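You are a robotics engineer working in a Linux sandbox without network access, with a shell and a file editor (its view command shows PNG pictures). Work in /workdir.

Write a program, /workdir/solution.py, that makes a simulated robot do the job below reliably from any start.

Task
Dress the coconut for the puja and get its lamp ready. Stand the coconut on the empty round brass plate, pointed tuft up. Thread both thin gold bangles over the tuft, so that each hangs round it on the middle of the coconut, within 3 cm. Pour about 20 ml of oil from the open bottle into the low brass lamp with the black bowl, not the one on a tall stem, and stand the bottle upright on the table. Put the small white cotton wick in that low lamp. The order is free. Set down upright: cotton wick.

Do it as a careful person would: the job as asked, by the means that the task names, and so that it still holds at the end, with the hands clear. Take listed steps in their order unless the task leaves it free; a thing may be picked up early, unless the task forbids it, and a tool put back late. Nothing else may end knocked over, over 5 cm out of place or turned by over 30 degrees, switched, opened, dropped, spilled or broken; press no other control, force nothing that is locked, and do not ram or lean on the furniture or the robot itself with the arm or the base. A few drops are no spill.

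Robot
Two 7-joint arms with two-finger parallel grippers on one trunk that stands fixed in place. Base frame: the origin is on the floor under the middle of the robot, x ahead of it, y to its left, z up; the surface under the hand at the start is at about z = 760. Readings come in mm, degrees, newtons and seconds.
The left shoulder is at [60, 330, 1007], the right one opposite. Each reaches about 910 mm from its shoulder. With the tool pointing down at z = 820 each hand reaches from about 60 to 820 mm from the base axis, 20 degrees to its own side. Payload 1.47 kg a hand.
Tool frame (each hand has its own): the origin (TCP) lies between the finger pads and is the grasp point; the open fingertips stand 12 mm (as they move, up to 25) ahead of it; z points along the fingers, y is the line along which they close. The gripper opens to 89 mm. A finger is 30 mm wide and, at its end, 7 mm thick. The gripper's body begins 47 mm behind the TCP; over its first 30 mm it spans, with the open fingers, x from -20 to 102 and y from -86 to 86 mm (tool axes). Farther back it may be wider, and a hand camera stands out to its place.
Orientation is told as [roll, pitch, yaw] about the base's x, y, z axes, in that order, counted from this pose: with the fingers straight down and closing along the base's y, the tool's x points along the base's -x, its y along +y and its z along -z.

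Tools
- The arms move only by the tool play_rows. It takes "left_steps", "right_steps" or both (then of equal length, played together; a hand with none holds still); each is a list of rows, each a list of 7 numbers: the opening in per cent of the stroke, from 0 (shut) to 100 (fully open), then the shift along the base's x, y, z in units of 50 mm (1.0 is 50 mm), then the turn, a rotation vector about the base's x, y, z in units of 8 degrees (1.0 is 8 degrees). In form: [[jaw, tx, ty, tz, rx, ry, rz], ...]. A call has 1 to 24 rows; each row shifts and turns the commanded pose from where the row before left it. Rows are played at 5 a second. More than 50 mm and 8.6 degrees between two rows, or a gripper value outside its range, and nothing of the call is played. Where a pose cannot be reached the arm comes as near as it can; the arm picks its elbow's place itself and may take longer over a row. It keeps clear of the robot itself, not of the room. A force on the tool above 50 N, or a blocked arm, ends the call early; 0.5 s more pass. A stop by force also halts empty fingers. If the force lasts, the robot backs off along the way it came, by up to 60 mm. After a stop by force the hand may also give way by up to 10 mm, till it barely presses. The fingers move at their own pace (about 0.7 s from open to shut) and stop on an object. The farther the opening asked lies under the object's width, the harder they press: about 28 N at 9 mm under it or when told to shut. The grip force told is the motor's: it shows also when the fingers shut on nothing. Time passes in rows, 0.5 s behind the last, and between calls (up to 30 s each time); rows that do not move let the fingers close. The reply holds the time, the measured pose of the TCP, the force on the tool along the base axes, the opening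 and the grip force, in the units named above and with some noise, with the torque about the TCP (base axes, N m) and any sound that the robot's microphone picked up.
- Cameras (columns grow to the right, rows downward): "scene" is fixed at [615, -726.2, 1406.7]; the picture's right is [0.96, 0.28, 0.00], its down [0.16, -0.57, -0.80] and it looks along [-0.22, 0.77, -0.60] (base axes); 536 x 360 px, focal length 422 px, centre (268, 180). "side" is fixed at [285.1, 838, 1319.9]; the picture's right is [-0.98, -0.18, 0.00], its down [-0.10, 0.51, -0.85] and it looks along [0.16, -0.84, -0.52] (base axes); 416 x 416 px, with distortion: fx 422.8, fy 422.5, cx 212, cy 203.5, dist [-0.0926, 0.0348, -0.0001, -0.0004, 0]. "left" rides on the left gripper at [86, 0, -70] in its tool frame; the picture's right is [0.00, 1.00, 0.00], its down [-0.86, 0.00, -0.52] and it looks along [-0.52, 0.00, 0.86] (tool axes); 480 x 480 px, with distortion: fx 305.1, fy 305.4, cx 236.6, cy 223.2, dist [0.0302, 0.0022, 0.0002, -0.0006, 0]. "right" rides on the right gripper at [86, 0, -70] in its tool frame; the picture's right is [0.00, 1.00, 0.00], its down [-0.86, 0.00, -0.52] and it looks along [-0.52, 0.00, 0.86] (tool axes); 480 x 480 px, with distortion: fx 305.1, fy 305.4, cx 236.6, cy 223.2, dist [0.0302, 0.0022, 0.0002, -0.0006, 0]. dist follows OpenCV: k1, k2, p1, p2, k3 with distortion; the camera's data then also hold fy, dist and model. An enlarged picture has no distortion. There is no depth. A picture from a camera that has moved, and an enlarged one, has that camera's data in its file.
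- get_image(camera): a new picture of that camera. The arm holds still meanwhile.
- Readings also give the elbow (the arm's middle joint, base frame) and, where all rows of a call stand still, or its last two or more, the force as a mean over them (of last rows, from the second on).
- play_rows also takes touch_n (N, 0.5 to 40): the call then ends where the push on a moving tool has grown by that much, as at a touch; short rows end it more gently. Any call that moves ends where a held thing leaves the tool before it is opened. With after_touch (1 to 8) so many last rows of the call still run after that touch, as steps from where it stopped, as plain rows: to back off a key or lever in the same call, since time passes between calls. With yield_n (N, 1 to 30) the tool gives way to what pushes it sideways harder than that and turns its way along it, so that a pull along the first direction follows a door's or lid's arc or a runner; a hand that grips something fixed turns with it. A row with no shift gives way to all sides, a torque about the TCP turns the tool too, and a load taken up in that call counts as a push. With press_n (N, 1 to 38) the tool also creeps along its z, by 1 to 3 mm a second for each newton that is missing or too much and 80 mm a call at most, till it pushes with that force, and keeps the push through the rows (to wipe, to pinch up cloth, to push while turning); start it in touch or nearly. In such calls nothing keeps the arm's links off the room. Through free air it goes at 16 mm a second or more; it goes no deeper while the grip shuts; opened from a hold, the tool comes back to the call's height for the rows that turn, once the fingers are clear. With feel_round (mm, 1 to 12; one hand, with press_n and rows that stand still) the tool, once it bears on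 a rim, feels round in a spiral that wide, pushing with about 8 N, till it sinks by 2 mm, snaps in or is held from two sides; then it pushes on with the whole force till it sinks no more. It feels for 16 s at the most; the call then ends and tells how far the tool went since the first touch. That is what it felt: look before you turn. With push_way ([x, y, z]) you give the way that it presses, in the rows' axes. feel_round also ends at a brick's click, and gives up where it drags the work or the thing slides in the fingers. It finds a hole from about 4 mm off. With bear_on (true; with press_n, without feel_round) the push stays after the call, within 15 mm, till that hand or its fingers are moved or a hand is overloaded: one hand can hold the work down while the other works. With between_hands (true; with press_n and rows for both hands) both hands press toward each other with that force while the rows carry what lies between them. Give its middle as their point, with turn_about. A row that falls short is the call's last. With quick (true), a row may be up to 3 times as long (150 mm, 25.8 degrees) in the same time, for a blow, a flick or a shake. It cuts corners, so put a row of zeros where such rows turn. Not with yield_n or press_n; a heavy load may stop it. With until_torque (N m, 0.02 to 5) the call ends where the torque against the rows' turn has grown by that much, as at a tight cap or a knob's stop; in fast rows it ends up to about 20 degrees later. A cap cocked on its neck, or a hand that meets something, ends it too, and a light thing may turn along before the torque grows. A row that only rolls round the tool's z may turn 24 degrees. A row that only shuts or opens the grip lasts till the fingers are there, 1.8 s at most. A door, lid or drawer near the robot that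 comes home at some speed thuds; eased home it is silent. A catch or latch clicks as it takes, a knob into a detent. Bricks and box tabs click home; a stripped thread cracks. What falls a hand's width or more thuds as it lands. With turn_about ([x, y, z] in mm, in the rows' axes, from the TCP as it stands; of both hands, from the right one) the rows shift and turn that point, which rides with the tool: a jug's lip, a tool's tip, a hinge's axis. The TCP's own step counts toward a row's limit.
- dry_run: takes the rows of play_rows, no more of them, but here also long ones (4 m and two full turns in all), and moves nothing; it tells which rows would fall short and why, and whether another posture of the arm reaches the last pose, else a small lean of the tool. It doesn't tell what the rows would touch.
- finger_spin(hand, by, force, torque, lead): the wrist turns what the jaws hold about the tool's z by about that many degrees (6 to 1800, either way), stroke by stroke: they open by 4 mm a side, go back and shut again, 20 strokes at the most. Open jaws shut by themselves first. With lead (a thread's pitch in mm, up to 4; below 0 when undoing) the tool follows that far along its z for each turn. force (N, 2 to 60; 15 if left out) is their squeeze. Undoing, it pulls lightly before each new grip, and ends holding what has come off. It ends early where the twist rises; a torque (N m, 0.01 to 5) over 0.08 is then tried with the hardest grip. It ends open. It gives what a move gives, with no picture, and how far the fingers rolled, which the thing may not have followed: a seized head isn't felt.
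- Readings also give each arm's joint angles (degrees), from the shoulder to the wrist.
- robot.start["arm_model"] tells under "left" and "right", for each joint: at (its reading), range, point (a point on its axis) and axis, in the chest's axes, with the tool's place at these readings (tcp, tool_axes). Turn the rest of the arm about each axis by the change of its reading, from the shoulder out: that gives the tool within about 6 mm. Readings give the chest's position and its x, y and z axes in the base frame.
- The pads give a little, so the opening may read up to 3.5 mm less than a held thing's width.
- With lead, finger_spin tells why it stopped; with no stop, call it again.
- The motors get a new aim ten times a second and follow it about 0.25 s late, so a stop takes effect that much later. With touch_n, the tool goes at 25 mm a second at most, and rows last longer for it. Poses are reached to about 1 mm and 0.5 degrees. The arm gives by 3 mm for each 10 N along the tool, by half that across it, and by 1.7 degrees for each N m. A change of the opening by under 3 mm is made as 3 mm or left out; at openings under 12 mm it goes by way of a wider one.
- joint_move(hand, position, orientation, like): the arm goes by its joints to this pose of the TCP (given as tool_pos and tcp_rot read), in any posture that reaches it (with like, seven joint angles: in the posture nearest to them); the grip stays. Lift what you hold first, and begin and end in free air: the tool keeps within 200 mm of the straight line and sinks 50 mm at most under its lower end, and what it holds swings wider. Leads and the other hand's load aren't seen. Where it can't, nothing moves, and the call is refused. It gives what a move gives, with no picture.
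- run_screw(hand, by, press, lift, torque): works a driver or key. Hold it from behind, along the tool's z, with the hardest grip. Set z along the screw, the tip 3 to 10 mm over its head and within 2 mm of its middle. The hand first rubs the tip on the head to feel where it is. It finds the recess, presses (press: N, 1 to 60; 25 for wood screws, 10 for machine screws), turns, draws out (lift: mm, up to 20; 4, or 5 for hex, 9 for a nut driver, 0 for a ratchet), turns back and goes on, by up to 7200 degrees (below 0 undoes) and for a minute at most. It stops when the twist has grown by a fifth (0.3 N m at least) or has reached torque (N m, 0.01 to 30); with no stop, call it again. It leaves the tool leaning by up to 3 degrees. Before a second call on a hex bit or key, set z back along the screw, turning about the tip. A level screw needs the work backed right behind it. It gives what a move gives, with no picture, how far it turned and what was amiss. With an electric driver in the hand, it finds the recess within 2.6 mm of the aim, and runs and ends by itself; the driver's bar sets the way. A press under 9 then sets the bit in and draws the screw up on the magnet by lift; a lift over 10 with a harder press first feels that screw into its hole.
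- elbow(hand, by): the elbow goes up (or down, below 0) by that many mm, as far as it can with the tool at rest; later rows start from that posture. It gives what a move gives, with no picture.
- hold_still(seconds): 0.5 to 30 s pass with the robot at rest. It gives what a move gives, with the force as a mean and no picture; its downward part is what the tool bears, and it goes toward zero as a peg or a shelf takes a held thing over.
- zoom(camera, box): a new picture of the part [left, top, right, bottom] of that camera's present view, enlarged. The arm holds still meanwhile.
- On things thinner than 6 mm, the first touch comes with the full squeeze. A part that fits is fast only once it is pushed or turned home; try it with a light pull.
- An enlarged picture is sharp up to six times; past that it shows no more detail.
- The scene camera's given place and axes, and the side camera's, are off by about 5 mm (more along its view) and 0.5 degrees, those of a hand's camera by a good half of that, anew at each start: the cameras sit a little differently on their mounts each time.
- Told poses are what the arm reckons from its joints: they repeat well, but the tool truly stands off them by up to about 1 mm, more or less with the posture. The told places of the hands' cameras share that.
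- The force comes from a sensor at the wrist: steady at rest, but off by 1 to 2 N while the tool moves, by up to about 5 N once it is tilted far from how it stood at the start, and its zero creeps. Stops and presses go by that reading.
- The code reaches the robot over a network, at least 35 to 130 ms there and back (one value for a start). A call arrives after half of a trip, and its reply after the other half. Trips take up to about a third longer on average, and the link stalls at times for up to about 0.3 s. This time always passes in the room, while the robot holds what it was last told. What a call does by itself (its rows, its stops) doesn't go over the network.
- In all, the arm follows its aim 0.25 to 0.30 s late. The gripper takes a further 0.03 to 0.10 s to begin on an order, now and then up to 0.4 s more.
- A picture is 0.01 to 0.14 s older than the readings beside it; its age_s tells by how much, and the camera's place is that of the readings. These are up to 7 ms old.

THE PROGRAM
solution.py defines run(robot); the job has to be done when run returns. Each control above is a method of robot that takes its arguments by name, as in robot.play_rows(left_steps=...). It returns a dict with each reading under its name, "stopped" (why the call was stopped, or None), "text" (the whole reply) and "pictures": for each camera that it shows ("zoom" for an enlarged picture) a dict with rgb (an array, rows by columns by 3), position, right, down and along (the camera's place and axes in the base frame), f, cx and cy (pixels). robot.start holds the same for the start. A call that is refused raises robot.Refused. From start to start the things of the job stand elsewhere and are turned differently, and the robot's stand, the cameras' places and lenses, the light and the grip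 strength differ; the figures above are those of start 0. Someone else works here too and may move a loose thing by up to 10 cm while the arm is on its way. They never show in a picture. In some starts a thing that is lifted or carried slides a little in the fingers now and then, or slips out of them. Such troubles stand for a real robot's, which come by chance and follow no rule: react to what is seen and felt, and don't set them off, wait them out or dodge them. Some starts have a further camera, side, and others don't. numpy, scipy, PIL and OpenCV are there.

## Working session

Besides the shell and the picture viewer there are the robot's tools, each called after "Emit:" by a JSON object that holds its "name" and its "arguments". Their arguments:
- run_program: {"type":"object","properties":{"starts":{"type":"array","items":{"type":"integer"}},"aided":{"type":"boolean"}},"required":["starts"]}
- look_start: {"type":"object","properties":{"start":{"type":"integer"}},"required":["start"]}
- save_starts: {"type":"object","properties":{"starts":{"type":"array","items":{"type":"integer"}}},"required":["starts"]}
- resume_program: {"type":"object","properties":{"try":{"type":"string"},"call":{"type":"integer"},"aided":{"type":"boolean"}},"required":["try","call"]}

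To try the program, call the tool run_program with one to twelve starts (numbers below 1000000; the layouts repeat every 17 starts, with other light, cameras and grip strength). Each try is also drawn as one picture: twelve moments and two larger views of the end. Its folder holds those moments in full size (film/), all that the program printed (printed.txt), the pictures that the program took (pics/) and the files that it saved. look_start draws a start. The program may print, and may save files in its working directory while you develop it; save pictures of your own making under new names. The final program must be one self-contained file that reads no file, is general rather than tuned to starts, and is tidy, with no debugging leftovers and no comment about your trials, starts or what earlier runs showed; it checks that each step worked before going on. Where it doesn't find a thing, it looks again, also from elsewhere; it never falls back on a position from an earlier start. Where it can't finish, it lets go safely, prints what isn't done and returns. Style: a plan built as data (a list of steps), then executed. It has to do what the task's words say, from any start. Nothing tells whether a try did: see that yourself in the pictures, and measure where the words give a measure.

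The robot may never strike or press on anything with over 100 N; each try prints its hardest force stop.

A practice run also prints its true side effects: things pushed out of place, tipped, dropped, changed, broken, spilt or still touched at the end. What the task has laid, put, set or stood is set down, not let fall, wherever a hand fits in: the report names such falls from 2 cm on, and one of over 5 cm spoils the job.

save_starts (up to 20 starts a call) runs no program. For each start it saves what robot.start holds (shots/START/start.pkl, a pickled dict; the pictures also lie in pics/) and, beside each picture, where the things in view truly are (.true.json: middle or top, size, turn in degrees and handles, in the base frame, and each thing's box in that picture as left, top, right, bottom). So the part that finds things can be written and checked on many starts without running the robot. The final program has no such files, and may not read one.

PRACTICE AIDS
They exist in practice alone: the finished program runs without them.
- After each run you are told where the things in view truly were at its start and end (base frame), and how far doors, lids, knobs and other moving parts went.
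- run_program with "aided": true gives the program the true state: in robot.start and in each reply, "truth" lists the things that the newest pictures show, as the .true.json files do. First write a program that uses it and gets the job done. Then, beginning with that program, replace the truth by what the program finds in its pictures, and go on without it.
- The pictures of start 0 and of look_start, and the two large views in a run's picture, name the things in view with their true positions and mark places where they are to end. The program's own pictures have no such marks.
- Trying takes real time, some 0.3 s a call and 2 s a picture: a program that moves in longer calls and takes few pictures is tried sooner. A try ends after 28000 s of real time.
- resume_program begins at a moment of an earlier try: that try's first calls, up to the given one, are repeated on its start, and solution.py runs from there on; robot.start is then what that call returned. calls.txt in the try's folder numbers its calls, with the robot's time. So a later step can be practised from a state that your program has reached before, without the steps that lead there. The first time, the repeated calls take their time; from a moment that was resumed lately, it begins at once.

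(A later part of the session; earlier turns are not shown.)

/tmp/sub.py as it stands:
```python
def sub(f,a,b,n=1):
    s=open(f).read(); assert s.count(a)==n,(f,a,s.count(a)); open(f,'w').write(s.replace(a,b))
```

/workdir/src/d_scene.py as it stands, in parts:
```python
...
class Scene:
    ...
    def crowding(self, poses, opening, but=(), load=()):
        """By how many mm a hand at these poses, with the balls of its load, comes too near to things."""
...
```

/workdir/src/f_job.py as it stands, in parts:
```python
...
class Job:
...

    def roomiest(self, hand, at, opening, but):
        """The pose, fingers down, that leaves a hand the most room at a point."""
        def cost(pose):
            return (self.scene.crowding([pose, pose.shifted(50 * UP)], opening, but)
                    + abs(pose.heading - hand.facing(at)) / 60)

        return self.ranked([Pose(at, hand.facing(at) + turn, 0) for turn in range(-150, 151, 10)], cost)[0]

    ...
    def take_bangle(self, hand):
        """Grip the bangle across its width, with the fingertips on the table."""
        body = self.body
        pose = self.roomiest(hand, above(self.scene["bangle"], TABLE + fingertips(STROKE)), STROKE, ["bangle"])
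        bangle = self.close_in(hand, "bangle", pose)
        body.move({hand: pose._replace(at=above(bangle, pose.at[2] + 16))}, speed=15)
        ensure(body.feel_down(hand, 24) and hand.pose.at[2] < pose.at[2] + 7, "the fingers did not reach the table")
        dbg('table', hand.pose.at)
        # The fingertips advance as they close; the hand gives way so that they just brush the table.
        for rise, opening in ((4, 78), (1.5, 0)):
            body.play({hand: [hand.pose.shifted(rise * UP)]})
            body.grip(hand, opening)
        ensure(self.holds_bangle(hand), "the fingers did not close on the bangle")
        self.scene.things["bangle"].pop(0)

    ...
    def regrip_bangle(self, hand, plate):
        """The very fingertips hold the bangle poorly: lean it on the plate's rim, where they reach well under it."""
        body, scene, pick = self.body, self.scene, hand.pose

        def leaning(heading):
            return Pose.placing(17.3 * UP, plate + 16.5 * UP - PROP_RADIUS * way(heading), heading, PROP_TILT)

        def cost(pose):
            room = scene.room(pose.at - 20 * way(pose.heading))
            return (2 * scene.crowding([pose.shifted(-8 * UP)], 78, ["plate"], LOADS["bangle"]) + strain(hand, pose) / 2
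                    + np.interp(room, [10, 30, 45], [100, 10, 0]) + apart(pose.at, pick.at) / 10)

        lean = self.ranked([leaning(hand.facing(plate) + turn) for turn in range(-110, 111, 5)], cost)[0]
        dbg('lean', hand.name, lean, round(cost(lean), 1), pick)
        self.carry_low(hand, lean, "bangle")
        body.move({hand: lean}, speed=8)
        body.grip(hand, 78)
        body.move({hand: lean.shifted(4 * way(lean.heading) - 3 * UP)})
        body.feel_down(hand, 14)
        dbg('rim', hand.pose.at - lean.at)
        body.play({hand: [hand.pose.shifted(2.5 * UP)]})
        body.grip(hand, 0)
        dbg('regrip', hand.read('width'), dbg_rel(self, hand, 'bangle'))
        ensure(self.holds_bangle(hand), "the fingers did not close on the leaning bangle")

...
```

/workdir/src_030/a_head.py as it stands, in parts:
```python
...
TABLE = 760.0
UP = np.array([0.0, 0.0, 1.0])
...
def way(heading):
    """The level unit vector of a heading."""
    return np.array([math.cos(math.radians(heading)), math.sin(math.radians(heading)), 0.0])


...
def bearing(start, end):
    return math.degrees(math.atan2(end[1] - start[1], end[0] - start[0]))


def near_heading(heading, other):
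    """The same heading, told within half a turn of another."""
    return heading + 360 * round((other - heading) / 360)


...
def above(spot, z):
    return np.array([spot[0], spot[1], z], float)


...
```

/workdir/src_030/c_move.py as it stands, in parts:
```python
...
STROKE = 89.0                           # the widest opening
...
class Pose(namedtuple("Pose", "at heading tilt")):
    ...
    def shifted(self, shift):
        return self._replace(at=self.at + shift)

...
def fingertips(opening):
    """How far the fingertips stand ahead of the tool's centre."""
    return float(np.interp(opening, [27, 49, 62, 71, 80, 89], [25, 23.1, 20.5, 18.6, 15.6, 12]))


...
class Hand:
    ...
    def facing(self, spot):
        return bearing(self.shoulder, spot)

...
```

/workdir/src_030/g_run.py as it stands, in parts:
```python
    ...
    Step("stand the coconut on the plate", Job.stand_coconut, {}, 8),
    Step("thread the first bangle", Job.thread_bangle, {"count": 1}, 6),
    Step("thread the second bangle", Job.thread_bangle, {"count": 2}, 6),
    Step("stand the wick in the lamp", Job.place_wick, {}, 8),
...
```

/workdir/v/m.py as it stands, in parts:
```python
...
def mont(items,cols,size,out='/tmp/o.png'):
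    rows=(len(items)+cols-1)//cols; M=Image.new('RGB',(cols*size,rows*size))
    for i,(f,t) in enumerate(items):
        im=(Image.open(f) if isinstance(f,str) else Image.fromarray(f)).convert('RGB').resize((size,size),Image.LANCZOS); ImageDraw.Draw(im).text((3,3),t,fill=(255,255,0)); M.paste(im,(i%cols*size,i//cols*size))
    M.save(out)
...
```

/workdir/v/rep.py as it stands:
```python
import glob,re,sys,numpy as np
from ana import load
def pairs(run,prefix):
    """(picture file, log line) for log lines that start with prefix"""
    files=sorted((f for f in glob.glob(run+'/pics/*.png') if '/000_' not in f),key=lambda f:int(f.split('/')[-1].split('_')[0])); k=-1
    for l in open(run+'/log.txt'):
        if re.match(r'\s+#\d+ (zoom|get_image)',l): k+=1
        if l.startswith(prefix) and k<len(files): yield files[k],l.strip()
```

```bash
cd /workdir; for d in runs/035_*; do echo == $d; grep -E "^(SETB|lean|carry at|rim|regrip|over|seat)" $d/log.txt | sed -E 's/array//g; s/ +/ /g; s/stopped in//; s/Pose//g; s/([0-9]\.[0-9])[0-9]+/\1/g' | cut -c1-170; done
```

```text
== runs/035_start114
lean left (at=([482.9, 99.1, 792.2]), heading=-83.7, tilt=25) 18.9 (at=([364.5, 245.8, 778.1]), heading=-15.3, tilt=0.1)
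carry at 807.1
rim [ 0.4 -3.9 -10.7]
regrip 67.8 [(([-1.3, 0.7, 13.2]), 772.0, 17)]
over 67.8 [(([-1.8, 0.8, 13.7]), 932.0, 8)]
seat [497.3 -18.7 890.4] [(([-2.1, -0.5, 13.4]), 877.0, 8)]
lean right (at=([376.2, -31. , 792.2]), heading=5.5, tilt=25) 23.2 (at=([ 369.8, -262.7, 777.5]), heading=12.2, tilt=0.0)
carry at 807.1
rim [ 4. 0.7 -11. ]
regrip 66.9 [(([-1.7, 0.1, 12.9]), 772.0, 18)]
over 66.9 [(([-1.3, 0.1, 13.1]), 932.0, 7)]
seat [495.1 -17.4 894.9] [(([-1.3, -0.2, 10.9]), 884.0, 9)]
== runs/035_start117
lean right (at=([525.8, -83.4, 792.2]), heading=104.7, tilt=25) 10.6 (at=([ 554.8, -185.1, 777.6]), heading=16.3, tilt=0.1)
carry at 807.1
SETBACK thread the first bangle  row 12 (right hand): the held thing left the tool; the commanded pose is now the measured one
lean right (at=([525.8, -83.4, 792.2]), heading=104.7, tilt=25) 5.4 (at=([ 551.9, -131.2, 777.3]), heading=22.3, tilt=-1.0e-17)
carry at 807.1
SETBACK thread the first bangle  row 9 (right hand): the held thing left the tool; the commanded pose is now the measured one
lean right (at=([515.8, -85.1, 792.2]), heading=99.7, tilt=25) 3.8 (at=([ 536. , -117. , 777.5]), heading=143.8, tilt=0.1)
carry at 807.1
rim [ -1.1 4.3 -11.3]
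regrip 67.5 [(([-3.9, 0.8, 11.4]), 772.0, 17)]
over 67.5 [(([-2.2, 1.4, 12.4]), 933.0, 7)]
seat [497.9 35.7 890. ] [(([-3.2, 0.8, 12. ]), 878.0, 6)]
lean left (at=([535.9, 145.1, 792.2]), heading=-109.2, tilt=25) 22.4 (at=([383.8, 308.9, 779.5]), heading=-3.3, tilt=-0.1)
carry at 807.1
SETBACK thread the second bangle  row 20 (left hand): the held thing left the tool; the commanded pose is now the measured one
lean left (at=([535.9, 145.1, 792.2]), heading=-109.2, tilt=25) 1.1 (at=([531.5, 155.7, 777.7]), heading=69.9, tilt=0.0)
carry at 837.1
rim [ -0.7 -3.9 -11.1]
regrip 66.8 [(([-1.2, 0.6, 13.9]), 771.0, 17)]
over 66.8 [(([-2.1, 1.2, 14. ]), 932.0, 8)]
seat [498.2 35.5 894.5] [(([-2.1, 0.8, 13.5]), 881.0, 8)]
== runs/035_start118
lean left (at=([537.5, 99.5, 792.2]), heading=-85.6, tilt=25) 16.3 (at=([438.5, 229.5, 778.1]), heading=-15.0, tilt=0.1)
carry at 807.1
rim [ 0.4 -4.7 -10.6]
regrip 68.5 [(([-2.6, 0.1, 13.6]), 771.0, 17)]
over 68.5 [(([-2.7, 0.5, 12.4]), 933.0, 8)]
seat [550.2 -19.7 888.7] [(([-2.8, -0.1, 12.7]), 876.0, 4)]
lean right (at=([ 507.7, -133. , 792.2]), heading=72.7, tilt=25) 6.3 (at=([ 495.8, -195.1, 777.6]), heading=17.5, tilt=-0.1)
carry at 807.1
rim [ 1.6 3.7 -10.9]
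regrip 68.0 [(([-0.9, 0.6, 13.2]), 772.0, 18)]
over 68.0 [(([ 0.2, -0.3, 13.5]), 932.0, 7)]
seat [546.4 -19.6 893.3] [(([ 0.8, -0.2, 13.3]), 880.0, 7)]
== runs/035_start120
SETBACK stand the coconut on the plate the coconut is not where it was
SETBACK stand the coconut on the plate only one hand reached the coconut, and has slid it nearer
lean right (at=([506. , -83.3, 792.2]), heading=71.6, tilt=25) 5.8 (at=([ 484.9, -136.9, 777.6]), heading=24.3, tilt=-0.1)
carry at 807.1
rim [ 1.3 4. -11.4]
regrip 66.4 [(([-0.3, 0.7, 13. ]), 772.0, 18)]
over 66.4 [(([-0.5, 0.4, 12.8]), 933.0, 7)]
seat [547.5 26.3 890.5] [(([-0.6, -0.1, 13.5]), 877.0, 7)]
lean left (at=([540.3, 145.1, 792.2]), heading=-87.0, tilt=25) 11.1 (at=([477.3, 236.2, 777.9]), heading=-12.5, tilt=0.3)
carry at 807.1
rim [ 0.1 -4.4 -11.2]
regrip 66.4 [(([-6.3, 0.1, 10.6]), 772.0, 17)]
over 66.4 [(([-5.9, -0.2, 11.1]), 935.0, 8)]
seat [549.3 22. 894.2] [(([-6.1, 0.3, 11.2]), 883.0, 8)]
== runs/035_start121
lean right (at=([479.4, -66. , 792.2]), heading=56.9, tilt=25) 8.3 (at=([ 434.5, -136.3, 778.1]), heading=26.8, tilt=0.1)
carry at 807.1
rim [ 2. 3.8 -10.9]
regrip 68.2 [(([-3.5, -0.4, 11.5]), 772.0, 18)]
over 68.2 [(([-3.5, -0.8, 10.9]), 935.0, 7)]
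seat [545.1 35.4 889.3] [(([-3.4, -0.8, 11.3]), 878.0, 7)]
lean left (at=([537.3, 149.1, 792.2]), heading=-86.7, tilt=25) 24.9 (at=([512.5, 397.2, 777.8]), heading=8.1, tilt=0.2)
carry at 807.1
rim [ 0.4 -4. -10.8]
regrip 68.2 [(([-0.2, -0.3, 13.3]), 772.0, 17)]
over 67.2 [(([ 0.1, -0.2, 12.6]), 934.0, 9)]
seat [542.5 30.7 894.3] [(([-0.6, 0. , 12.3]), 882.0, 6)]
== runs/035_start122
SETBACK stand the coconut on the plate the coconut is not where it was
SETBACK stand the coconut on the plate  row 7 (left hand): the force on the tool changed by as much as was asked; the commanded pose now lies on the row's line, as far al
SETBACK stand the coconut on the plate  row 7 (left hand): the force on the tool changed by as much as was asked; the commanded pose now lies on the row's line, as far al
SETBACK stand the coconut on the plate  row 7 (left hand): the force on the tool changed by as much as was asked; the commanded pose now lies on the row's line, as far al
SETBACK stand the coconut on the plate  row 8 (left hand): the force on the tool changed by as much as was asked; the commanded pose now lies on the row's line, as far al
SETBACK stand the coconut on the plate  row 8 (left hand): the force on the tool changed by as much as was asked; the commanded pose now lies on the row's line, as far al
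SETBACK stand the coconut on the plate  row 7 (left hand): the force on the tool changed by as much as was asked; the commanded pose now lies on the row's line, as far al
SETBACK stand the coconut on the plate  row 7 (left hand): the force on the tool changed by as much as was asked; the commanded pose now lies on the row's line, as far al
SETBACK thread the first bangle a pose is out of reach
SETBACK thread the first bangle a pose is out of reach
SETBACK thread the first bangle a pose is out of reach
SETBACK thread the first bangle a pose is out of reach
SETBACK thread the first bangle  row 7 (left hand): the force on the tool changed by as much as was asked; the commanded pose now lies on the row's line, as far along as 
SETBACK thread the first bangle a pose is out of reach
SETBACK thread the second bangle  row 7 (left hand): the force on the tool changed by as much as was asked; the commanded pose now lies on the row's line, as far along as
SETBACK thread the second bangle  row 8 (left hand): the force on the tool changed by as much as was asked; the commanded pose now lies on the row's line, as far along as
SETBACK thread the second bangle  row 7 (left hand): the force on the tool changed by as much as was asked; the commanded pose now lies on the row's line, as far along as
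SETBACK thread the second bangle  row 7 (left hand): the force on the tool changed by as much as was asked; the commanded pose now lies on the row's line, as far along as
SETBACK thread the second bangle a pose is out of reach
SETBACK thread the second bangle  row 7 (left hand): the force on the tool changed by as much as was asked; the commanded pose now lies on the row's line, as far along as
```

```bash
cd /workdir; grep -B8 -A8 "STOP.*50\|STOP.*exceed\|STOP.*force limit\|above" runs/035_start117/log.txt | sed -E 's/array//g; s/ +/ /g' | cut -c1-250 | head -40; grep STOP runs/035_start117/log.txt | grep -v "as much as\|held thing" | cut -c1-300;  echo; sed -n '1,/^tuft/p' runs/035_start122/log.txt | grep -v -E "^(plate|lamp|bottle|wick|bangle|edge|dry|cradle)" | sed -E 's/array//g; s/ +/ /g; s/ J \[[^]]*\]//g' | cut -c1-200 | tail -42
```

```text
 #160 zoom left
confirm bangle [383.5 310.5 760. ] [Sighting(score=0.9566020965576172, at=([383.5, 310. , 760. ]))]
 #161 t239.9 5 l [383.8, 309.5, 787.4] F [0.4, 0.4, -0.2] w 88.8 J [-50, -10, 57, 158, 17, 28, -12]
 #162 t243.1 16 l [383.8, 308.6, 772.3] F [0.1, 0.4, 0.2] w 88.8 J [-53, -4, 59, 159, 9, 24, -6] STOP stopped in row 13 (left hand): the force on the tool changed by as much as was asked; the commanded pose now l
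table [383.8 308.6 772.3]
 #163 t243.9 1 l [383.8, 308.9, 776.5] F [0.2, 0.4, -0.1] w 88.8 J [-52, -6, 58, 158, 12, 25, -8]
 #164 t244.9 1 l [383.8, 308.9, 776.5] F [0.4, 0.6, 0.0] w 78.0 J [-52, -6, 58, 158, 12, 25, -8]
 #165 t245.8 1 l [384.0, 308.9, 777.5] F [0.3, 0.5, -0.3] w 78.0 J [-52, -6, 58, 158, 13, 25, -9]
 #166 t246.8 1 l [383.8, 308.9, 779.5] F [0.0, 0.3, 0.9] w 68.5 J [-51, -7, 58, 158, 14, 26, -9] STOP stopped in row 1 (left hand): the force on the tool passed its limit at 50 N (the readings are from after the 
lean left Pose(at=([535.9, 145.1, 792.2]), heading=-109.27669323349033, tilt=25) 22.4 Pose(at=([383.8, 308.9, 779.5]), heading=-3.3000000000000114, tilt=-0.10000000000000002)
carry at 807.179124715734
 #167 t248.2 4 l [384.1, 309.0, 791.0] F [0.1, 0.7, -0.2] w 68.5 J [-49, -10, 56, 158, 18, 29, -13]
 #168 t249.3 2 l [384.3, 309.0, 807.2] F [-0.1, 0.8, 0.3] w 68.5 J [-46, -15, 53, 157, 22, 34, -15]
 #169 t253.9 23 l [527.7, 153.9, 807.0] F [0.4, 0.3, 0.2] w 0.0 J [-37, 31, 52, 122, -1, 38, -92] STOP stopped in row 20 (left hand): the held thing left the tool; the commanded pose is now the measured one
 #170 t254.7 1 l [527.7, 153.8, 807.0] F [0.4, 1.0, 0.1] w 85.2 J [-37, 31, 52, 122, -1, 39, -92]
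SETBACK thread the second bangle stopped in row 20 (left hand): the held thing left the tool; the commanded pose is now the measured one
 #171 t257.2 9 l [527.7, 153.5, 964.8] F [0.3, 1.1, 0.0] w 88.8 J [-50, 14, 65, 113, 13, 62, -95]
    #166 t246.8 1 l [383.8, 308.9, 779.5] F [0.0, 0.3, 0.9] w 68.5 J [-51, -7, 58, 158, 14, 26, -9] STOP stopped in row 1 (left hand): the force on the tool passed its limit at 50 N (the readings are from after the 

 #1 t5.4 24 l [389.7, 248.2, 1119.1] F [-1.6, 1.4, -0.7] w 88.9 r [391.0, -275.3, 1114.3] F [-0.3, 0.1, 0.1] w 88.9
 #2 t9.1 15 l [373.4, 280.5, 1141.5] F [-1.7, 0.8, 0.9] w 88.9 r [372.8, -280.4, 1142.6] F [0.0, -0.2, -0.2] w 88.9
 #3 get_image left
 #4 get_image right
coconut [(0.89, [566.0, 272.0])]
 #5 t13.1 10 l [444.7, 39.8, 1008.0] F [-1.5, 0.6, -0.6] w 88.9 r [373.2, -340.5, 1143.0] F [0.1, 0.1, 0.0] w 88.9
 #6 zoom left
confirm plate [487.5 7.5 760. ] [Sighting(score=0.8759495615959167, at=([486. , 4.5, 760. ]))]
 #7 t16.0 9 l [511.6, 278.2, 1008.0] F [-1.1, 1.0, -0.1] w 88.9
 #8 zoom left
confirm coconut [565.5 271.5 760. ] [Sighting(score=0.9629790782928467, at=([561.5, 272.5, 760. ]))]
spokes 2.5214212
 #9 t18.3 7 l [372.2, 280.4, 1142.4] F [-1.1, 1.7, 0.3] w 88.9 r [373.6, -279.9, 1142.0] F [0.1, 0.0, -0.2] w 88.9
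unfolded left Pose(at=([ 480.3, 200.3, 1080. ]), heading=-90.03608132799332, tilt=51.90052656131279) [ -4. -9.2 -3.4 120.2 51.3 82.6 -110.8] 21.6 None
unfolded right Pose(at=([ 480. , -199.9, 1080.2]), heading=89.94218294116028, tilt=52.10023304716919) [ -4.6 -9.3 -2.9 120.4 51.6 82.5 -111.2] 24.9 None
 #13 t28.7 15 l [561.1, 347.3, 964.7] F [-2.1, 2.9, -2.2] w 88.9 r [562.2, 197.7, 965.0] F [0.3, 0.2, 0.1] w 88.9
 #14 t29.6 1 l [561.1, 347.0, 960.4] F [-1.9, 2.9, -2.3] w 88.9 r [561.6, 197.5, 960.4] F [0.0, -0.2, 0.0] w 88.9
 #15 get_image left
 #16 get_image right
SETBACK stand the coconut on the plate the coconut is not where it was
 #17 t30.7 1 l [561.4, 347.1, 965.1] F [-1.6, 2.3, -2.7] w 88.9 r [561.6, 197.6, 965.0] F [0.0, 0.2, -0.3] w 88.9
 #18 t35.4 20 l [374.0, 279.7, 1142.7] F [-1.6, 1.3, 0.9] w 88.9 r [373.9, -280.6, 1142.9] F [-0.2, 0.1, -0.1] w 88.9
 #19 t36.2 1 l [374.0, 279.8, 1142.5] F [-1.7, 1.3, 0.6] w 88.9 r [374.0, -280.2, 1142.6] F [0.0, 0.1, -0.3] w 88.9
 #20 get_image left
 #21 get_image right
coconut [(0.78, [582.0, 339.0])]
 #22 t39.9 10 l [444.8, 38.5, 1008.3] F [-1.6, 1.1, -0.9] w 88.9 r [373.8, -340.6, 1142.0] F [-0.1, -0.1, -0.1] w 88.9
 #23 zoom left
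confirm plate [487.5 7.5 760. ] [Sighting(score=0.8859845995903015, at=([486. , 4.5, 760. ]))]
 #24 t43.1 11 l [528.5, 337.3, 1007.8] F [-0.3, 0.6, 0.1] w 88.9
 #25 zoom left
confirm coconut [582. 339. 760.] [Sighting(score=0.8598448634147644, at=([577.5, 338.5, 760. ]))]
spokes 0.7172725
 #26 t45.2 6 l [487.8, 204.4, 1050.1] F [-1.0, 1.3, 0.6] w 88.9
 #27 zoom left
 #28 t48.0 10 l [484.3, 467.8, 1050.2] F [-1.4, 0.7, 0.8] w 88.9
 #29 zoom left
tuft 2.51 98 16 118
```

View /workdir/runs/035_start122/film.png

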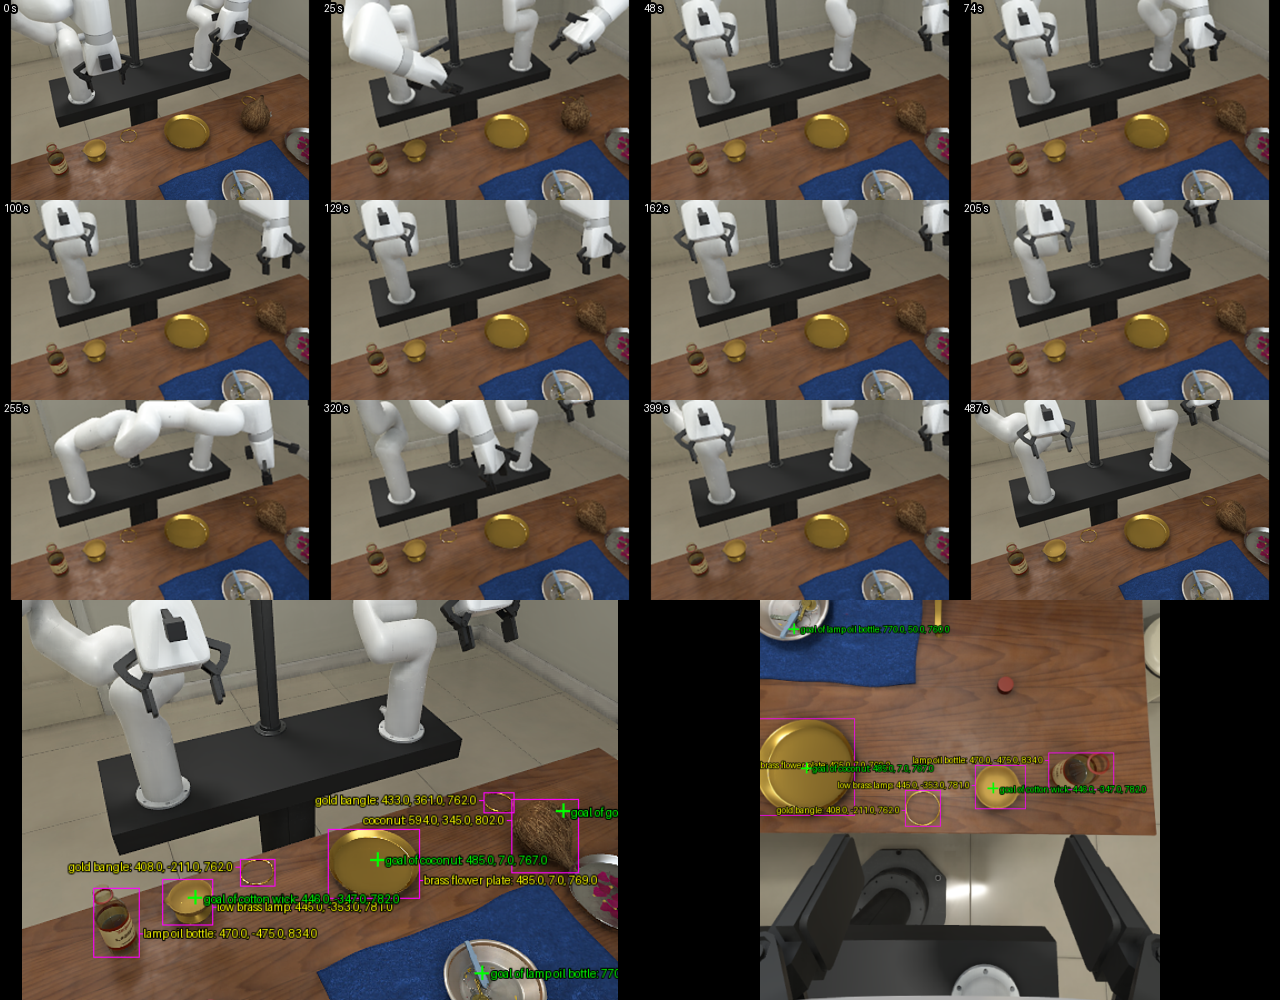

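```bash
cd /workdir; sed -n '/^tuft/,$p' runs/035_start122/log.txt | grep -E "^(tuft|steep)|STOP" | sed -E 's/array//g; s/ +/ /g; s/ J \[[^]]*\]//g' | cut -c1-110 | head -12; ls runs/035_start122/pics | sed -n 1,40p | grep png | tr '\n' ' '; cat hooks/roll.py hooks/roll2.py; cat v/m.py; grep -h "^tuft" runs/029*/log.txt | tr '\n' ';'
```

```text
tuft 2.51 98 16 118
steepest 65 15.058994518557114
 #34 t56.8 8 l [657.2, 360.3, 800.4] F [0.8, -0.2, 0.7] w 60.1 STOP stopped in row 7 (left hand): the force on
tuft 2.67 100 14 120
steepest 65 13.058994518557114
 #53 t85.1 8 l [657.6, 358.4, 799.9] F [-0.1, 0.0, 1.0] w 60.1 STOP stopped in row 7 (left hand): the force on
tuft 2.79 100 14 120
steepest 65 13.058994518557114
 #72 t113.9 8 l [659.0, 359.1, 799.5] F [0.6, 0.3, 0.8] w 60.1 STOP stopped in row 7 (left hand): the force on
tuft 2.62 96 16 118
steepest 65 15.058994518557114
 #91 t143.0 8 l [655.3, 360.5, 800.5] F [0.6, 0.4, 0.5] w 60.1 STOP stopped in row 8 (left hand): the force on
000_left.png 000_right.png 000_scene.png 000_side.png 004_left.png 005_right.png 008_zoom.png 010_zoom.png 019_left.png 020_right.png 026_left.png 027_right.png 029_zoom.png 032_zoom.png 034_zoom.png 036_zoom.png 049_left.png 050_right.png 053_zoom.png 055_zoom.png def _tr(job, tag):
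    for cam in ('scene', 'left'):
        t = job.body.robot.get_image(camera=cam).get('truth'); t = t['things'] if isinstance(t, dict) else t
        c = [(x['centre'], x['tilt']) for x in t if 'coconut' in x['name']]
        if c: break
    dbg('TRUTH', tag, c)
_roll = Job.roll_coconut_up
def _roll2(self, *a):
    _tr(self, 'before')
    try: _roll(self, *a)
    finally: _tr(self, 'after')
Job.roll_coconut_up = _roll2
def _tip(job, turn, far):
    c, plate = job.coconut_and_plate()
    body = job.body; hand = body.nearest(c)
    job.survey("coconut")
    def cost(h): return sum(max(0, 100 - apart(c + d * way(h), p)) for d in (70, 150, 210) for k in ("plate", "wick", "bottle", "lamp") for p in job.scene.things[k]) + max(0, 430 - (c + 120 * way(h))[0]) + 3 * max(0, (c + 200 * way(h))[0] - 620)
    h = min(range(turn, turn + 180, 10), key=cost)
    hh = near_heading(h, hand.facing(c))
    if abs(hh - hand.facing(c)) > 90: hh = near_heading(h + 180, hand.facing(c))
    p = Pose.placing(np.array([0, 0, 18.]), c + 142 * UP, hh, 0)
    body.travel({hand: p}, speed=45); body.grip(hand, 0)
    body.play({hand: [Pose.placing(np.array([0, 0, 18.]), c + 52 * UP + 52 * math.radians(far * s) * way(h) + 90 * slant(h, far * s), hh, 0) for s in eased(20)]})
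    body.grip(hand, 60); body.forces(2)
    job.withdraw()
    _tr(job, f'tipped {h} {far}')
PLAN[:] = [s for turn, far in ((90, 85), (30, 80), (150, 90)) for s in (Step('tip', _tip, {'turn': turn, 'far': far}, 1), Step('up', Job.coconut_and_plate, {}, 4))]
import sys; sys.path.insert(0,'/workdir'); sys.path.insert(0,'/workdir/v')
from rep import pairs
from PIL import Image, ImageDraw
import glob
def mont(items,cols,size,out='/tmp/o.png'):
    rows=(len(items)+cols-1)//cols; M=Image.new('RGB',(cols*size,rows*size))
    for i,(f,t) in enumerate(items):
        im=(Image.open(f) if isinstance(f,str) else Image.fromarray(f)).convert('RGB').resize((size,size),Image.LANCZOS); ImageDraw.Draw(im).text((3,3),t,fill=(255,255,0)); M.paste(im,(i%cols*size,i//cols*size))
    M.save(out)
if __name__=='__main__':
    items=[]
    for run in sorted(glob.glob('runs/'+sys.argv[1])):
        for f,l in pairs(run,sys.argv[2]):
            if len(sys.argv)<6 or sys.argv[5] in l: items.append((f,run[-3:]+' '+f.split('/')[-1][:3]))
    mont(items[:30],int(sys.argv[3]),int(sys.argv[4])); print(len(items))
tuft 2.9 108 136 116;tuft 2.6 102 116 74;tuft 2.96 104 136 94;tuft 2.74 100 48 110;tuft 2.72 110 42 118;tuft 2.36 106 42 116;tuft 2.6 102 44 112;tuft 2.64 100 44 110;tuft 2.55 106 40 92;tuft 2.42 104 30 112;tuft 2.57 102 28 114;tuft 2.76 110 24 118;tuft 2.21 104 88 92;tuft 2.25 104 104 100;tuft 2.17 108 104 102;tuft 2.45 106 142 110;tuft 2.43 104 124 106;tuft 2.62 108 120 86;tuft 2.8 104 116 104;tuft 2.93 102 136 60;tuft 2.99 106 146 110;
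```

```bash
cd /workdir; python3 - <<'EOF'
import sys; sys.path.insert(0,'v')
from m import mont
p='runs/035_start122/pics/'
mont([(p+f,f) for f in ('019_left.png','020_right.png','026_left.png','032_zoom.png','034_zoom.png','036_zoom.png')],3,420)
EOF
grep -A14 "^steepest" runs/035_start122/log.txt | sed -n 1,8p | cut -c1-200; grep -E "^(TRUTH|tuft|pinch|rolled|SETB)" runs/029_start{31,48}/log.txt | cut -d: -f2- | cut -c1-120 | head -60
```

```text
steepest 65 15.058994518557114
    #31 t49.6 1 l [484.3, 467.3, 1050.0] F [-1.5, 0.9, 0.5] w 60.1 J [-54, -29, 28, 136, 34, 48, -43]
    #32 t52.0 9 l [657.1, 360.5, 964.7] F [0.4, 0.1, 0.1] w 60.1 J [-28, 45, 44, 60, -25, 95, 26]
    #33 t54.4 9 l [656.8, 360.6, 830.2] F [0.0, 0.2, 0.0] w 60.1 J [-31, 51, 42, 76, -28, 77, 28]
    #34 t56.8 8 l [657.2, 360.3, 800.4] F [0.8, -0.2, 0.7] w 60.1 J [-30, 53, 41, 77, -29, 74, 28] STOP stopped in row 7 (left hand): the force on the tool changed by as much as was asked; the command
SETBACK stand the coconut on the plate stopped in row 7 (left hand): the force on the tool changed by as much as was asked; the commanded pose now lies on the row's line, as far along as the tool got
    #35 t59.4 9 l [657.1, 360.6, 965.0] F [0.3, -0.1, 0.0] w 60.1 J [-28, 45, 44, 61, -24, 95, 25]
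    #36 t62.6 13 l [373.3, 280.5, 1142.3] F [-1.7, 1.6, 0.3] w 60.1 J [-31, -68, 22, 145, 33, 66, -19] r [373.8, -279.9, 1142.3] F [-0.5, 0.1, 0.0] w 88.9 J [-14, -63, 15, 146, 18, 59, -6]
TRUTH tipped 90 85 [([474.0, 309.0, 838.0], 0)]
TRUTH tipped 50 80 [([485.0, 424.0, 802.0], 120)]
TRUTH before [([485.0, 424.0, 802.0], 120)]
tuft 2.74 100 48 110
pinch 13.1 2.9
TRUTH after [([482.0, 417.0, 802.0], 120)]
SETBACK up stopped in row 6 (left hand): the held thing left the tool; the commanded pose is now the measured one
TRUTH before [([482.0, 417.0, 802.0], 120)]
tuft 2.72 110 42 118
TRUTH after [([482.0, 417.0, 802.0], 120)]
SETBACK up stopped in row 7 (left hand): the force on the tool changed by as much as was asked; the commanded pose now l
TRUTH before [([482.0, 417.0, 802.0], 120)]
tuft 2.36 106 42 116
TRUTH after [([482.0, 417.0, 802.0], 120)]
SETBACK up stopped in row 8 (left hand): the force on the tool changed by as much as was asked; the commanded pose now l
TRUTH before [([482.0, 417.0, 802.0], 120)]
tuft 2.6 102 44 112
TRUTH after [([482.0, 417.0, 802.0], 120)]
SETBACK up stopped in row 8 (left hand): the force on the tool changed by as much as was asked; the commanded pose now l
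TRUTH before [([482.0, 417.0, 802.0], 120)]
tuft 2.64 100 44 110
pinch 12.5 1.6
rolled 11.5 0.1 [ 0.3  0.1 -0.7]
TRUTH after [([460.0, 402.0, 809.0], 95)]
SETBACK tip the coconut had tipped over, and was rolled back up
TRUTH before [([460.0, 402.0, 809.0], 95)]
tuft 2.55 106 40 92
pinch 22.4 27.2
rolled 21.1 23.6 [ 5.1  4.3 15.9]
TRUTH after [([462.0, 388.0, 802.0], 120)]
SETBACK up the coconut had tipped over, and was rolled back up
TRUTH before [([462.0, 388.0, 802.0], 120)]
tuft 2.42 104 30 112
pinch 13.1 3.9
TRUTH after [([460.0, 385.0, 802.0], 120)]
SETBACK up stopped in row 8 (left hand): the held thing left the tool; the commanded pose is now the measured one
TRUTH before [([460.0, 385.0, 802.0], 120)]
tuft 2.57 102 28 114
TRUTH after [([460.0, 385.0, 802.0], 120)]
SETBACK up stopped in row 8 (left hand): the force on the tool changed by as much as was asked; the commanded pose now l
TRUTH before [([460.0, 385.0, 802.0], 120)]
tuft 2.76 110 24 118
TRUTH after [([460.0, 385.0, 802.0], 120)]
SETBACK up stopped in row 7 (left hand): the force on the tool changed by as much as was asked; the commanded pose now l
TRUTH tipped 90 85 [([517.0, 443.0, 809.0], 95)]
TRUTH before [([517.0, 443.0, 809.0], 95)]
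tuft 2.21 104 88 92
pinch 24.8 27.5
rolled 23.3 27.9 [-1.3  1.1 19.8]
TRUTH after [([514.0, 323.0, 838.0], 2)]
SETBACK up the coconut had tipped over, and was rolled back up
TRUTH tipped 60 80 [([544.0, 383.0, 804.0], 102)]
TRUTH before [([544.0, 383.0, 804.0], 102)]
tuft 2.25 104 104 100
pinch 12.6 3.6
TRUTH after [([544.0, 375.0, 804.0], 102)]
SETBACK up stopped in row 1 (left hand): the held thing left the tool; the commanded pose is now the measured one
TRUTH before [([544.0, 375.0, 804.0], 102)]
tuft 2.17 108 104 102
pinch 21.1 25.2
```

View /tmp/o.png

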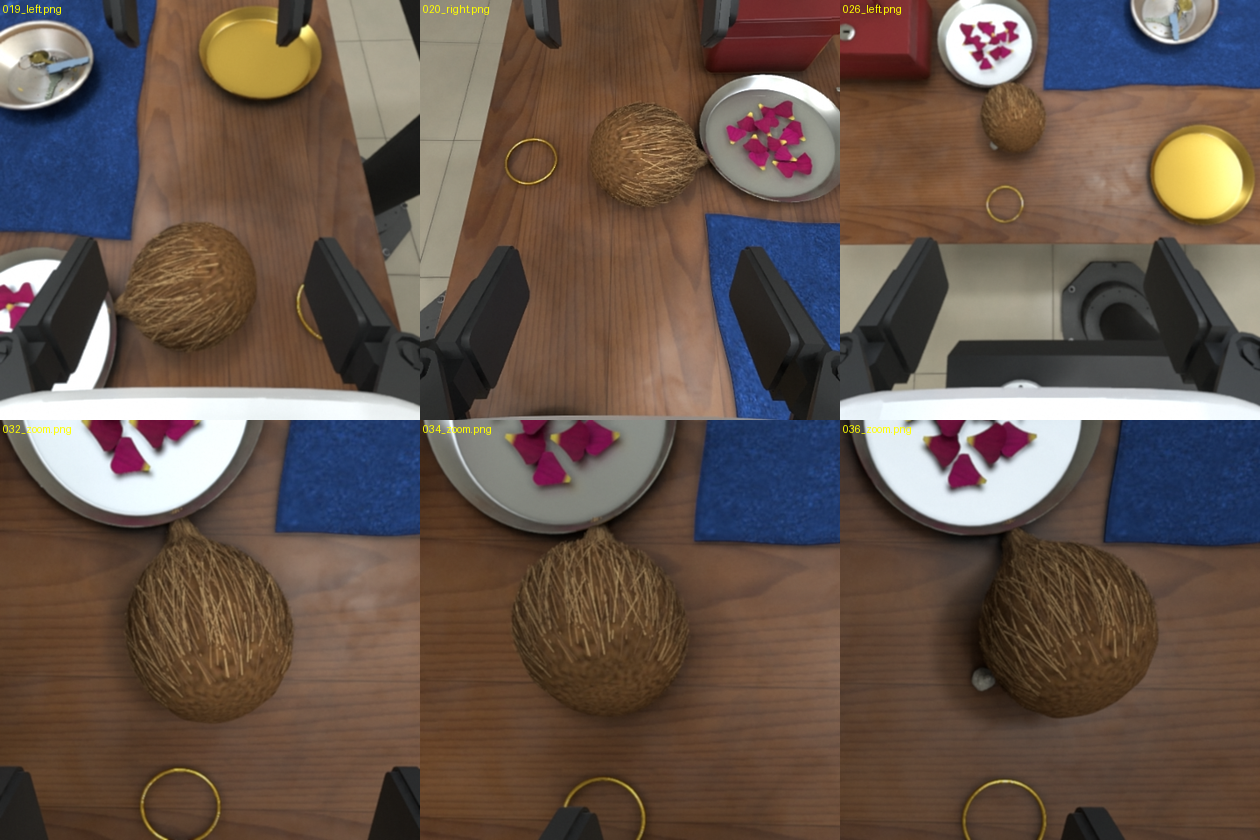

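```bash
cd /workdir; cat > /tmp/e.py <<'EOF'
import sys; sys.path.insert(0,'/workdir/v')
from sub import sub
J='/workdir/src/f_job.py'; G='/workdir/src/g_run.py'
sub(J,"((4, 78), (1.5, 0))","((4, 78), (2.2, 0))")
sub(J,"lean.shifted(4 * way(lean.heading) - 3 * UP)","lean.shifted(6 * way(lean.heading) - 3 * UP)")
sub(J,'''    def roomiest(self, hand, at, opening, but):
        """The pose, fingers down, that leaves a hand the most room at a point."""
        def cost(pose):
            return (self.scene.crowding([pose, pose.shifted(50 * UP)], opening, but)
                    + abs(pose.heading - hand.facing(at)) / 60)
''','''    def roomiest(self, hand, at, opening, but, toward=None):
        """The pose, fingers down, that leaves a hand the most room at a point; best it faces a place, or straight on."""
        heading = hand.facing(at) if toward is None else near_heading(bearing(at, toward), hand.facing(at))

        def cost(pose):
            return self.scene.crowding([pose, pose.shifted(50 * UP)], opening, but) + abs(pose.heading - heading) / 60
''')
sub(J,'''        pose = self.roomiest(hand, above(self.scene["bangle"], TABLE + fingertips(STROKE)), STROKE, ["bangle"])
''','''        spot = above(self.scene["bangle"], TABLE + fingertips(STROKE))
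        pose = self.roomiest(hand, spot, STROKE, ["bangle"], toward=self.scene["plate"])
''')
sub(G,'{"count": 1}, 6)','{"count": 1}, 10)')
sub(G,'{"count": 2}, 6)','{"count": 2}, 10)')
EOF
python3 /tmp/e.py; python3 build.py
```

```text
1294 lines
```

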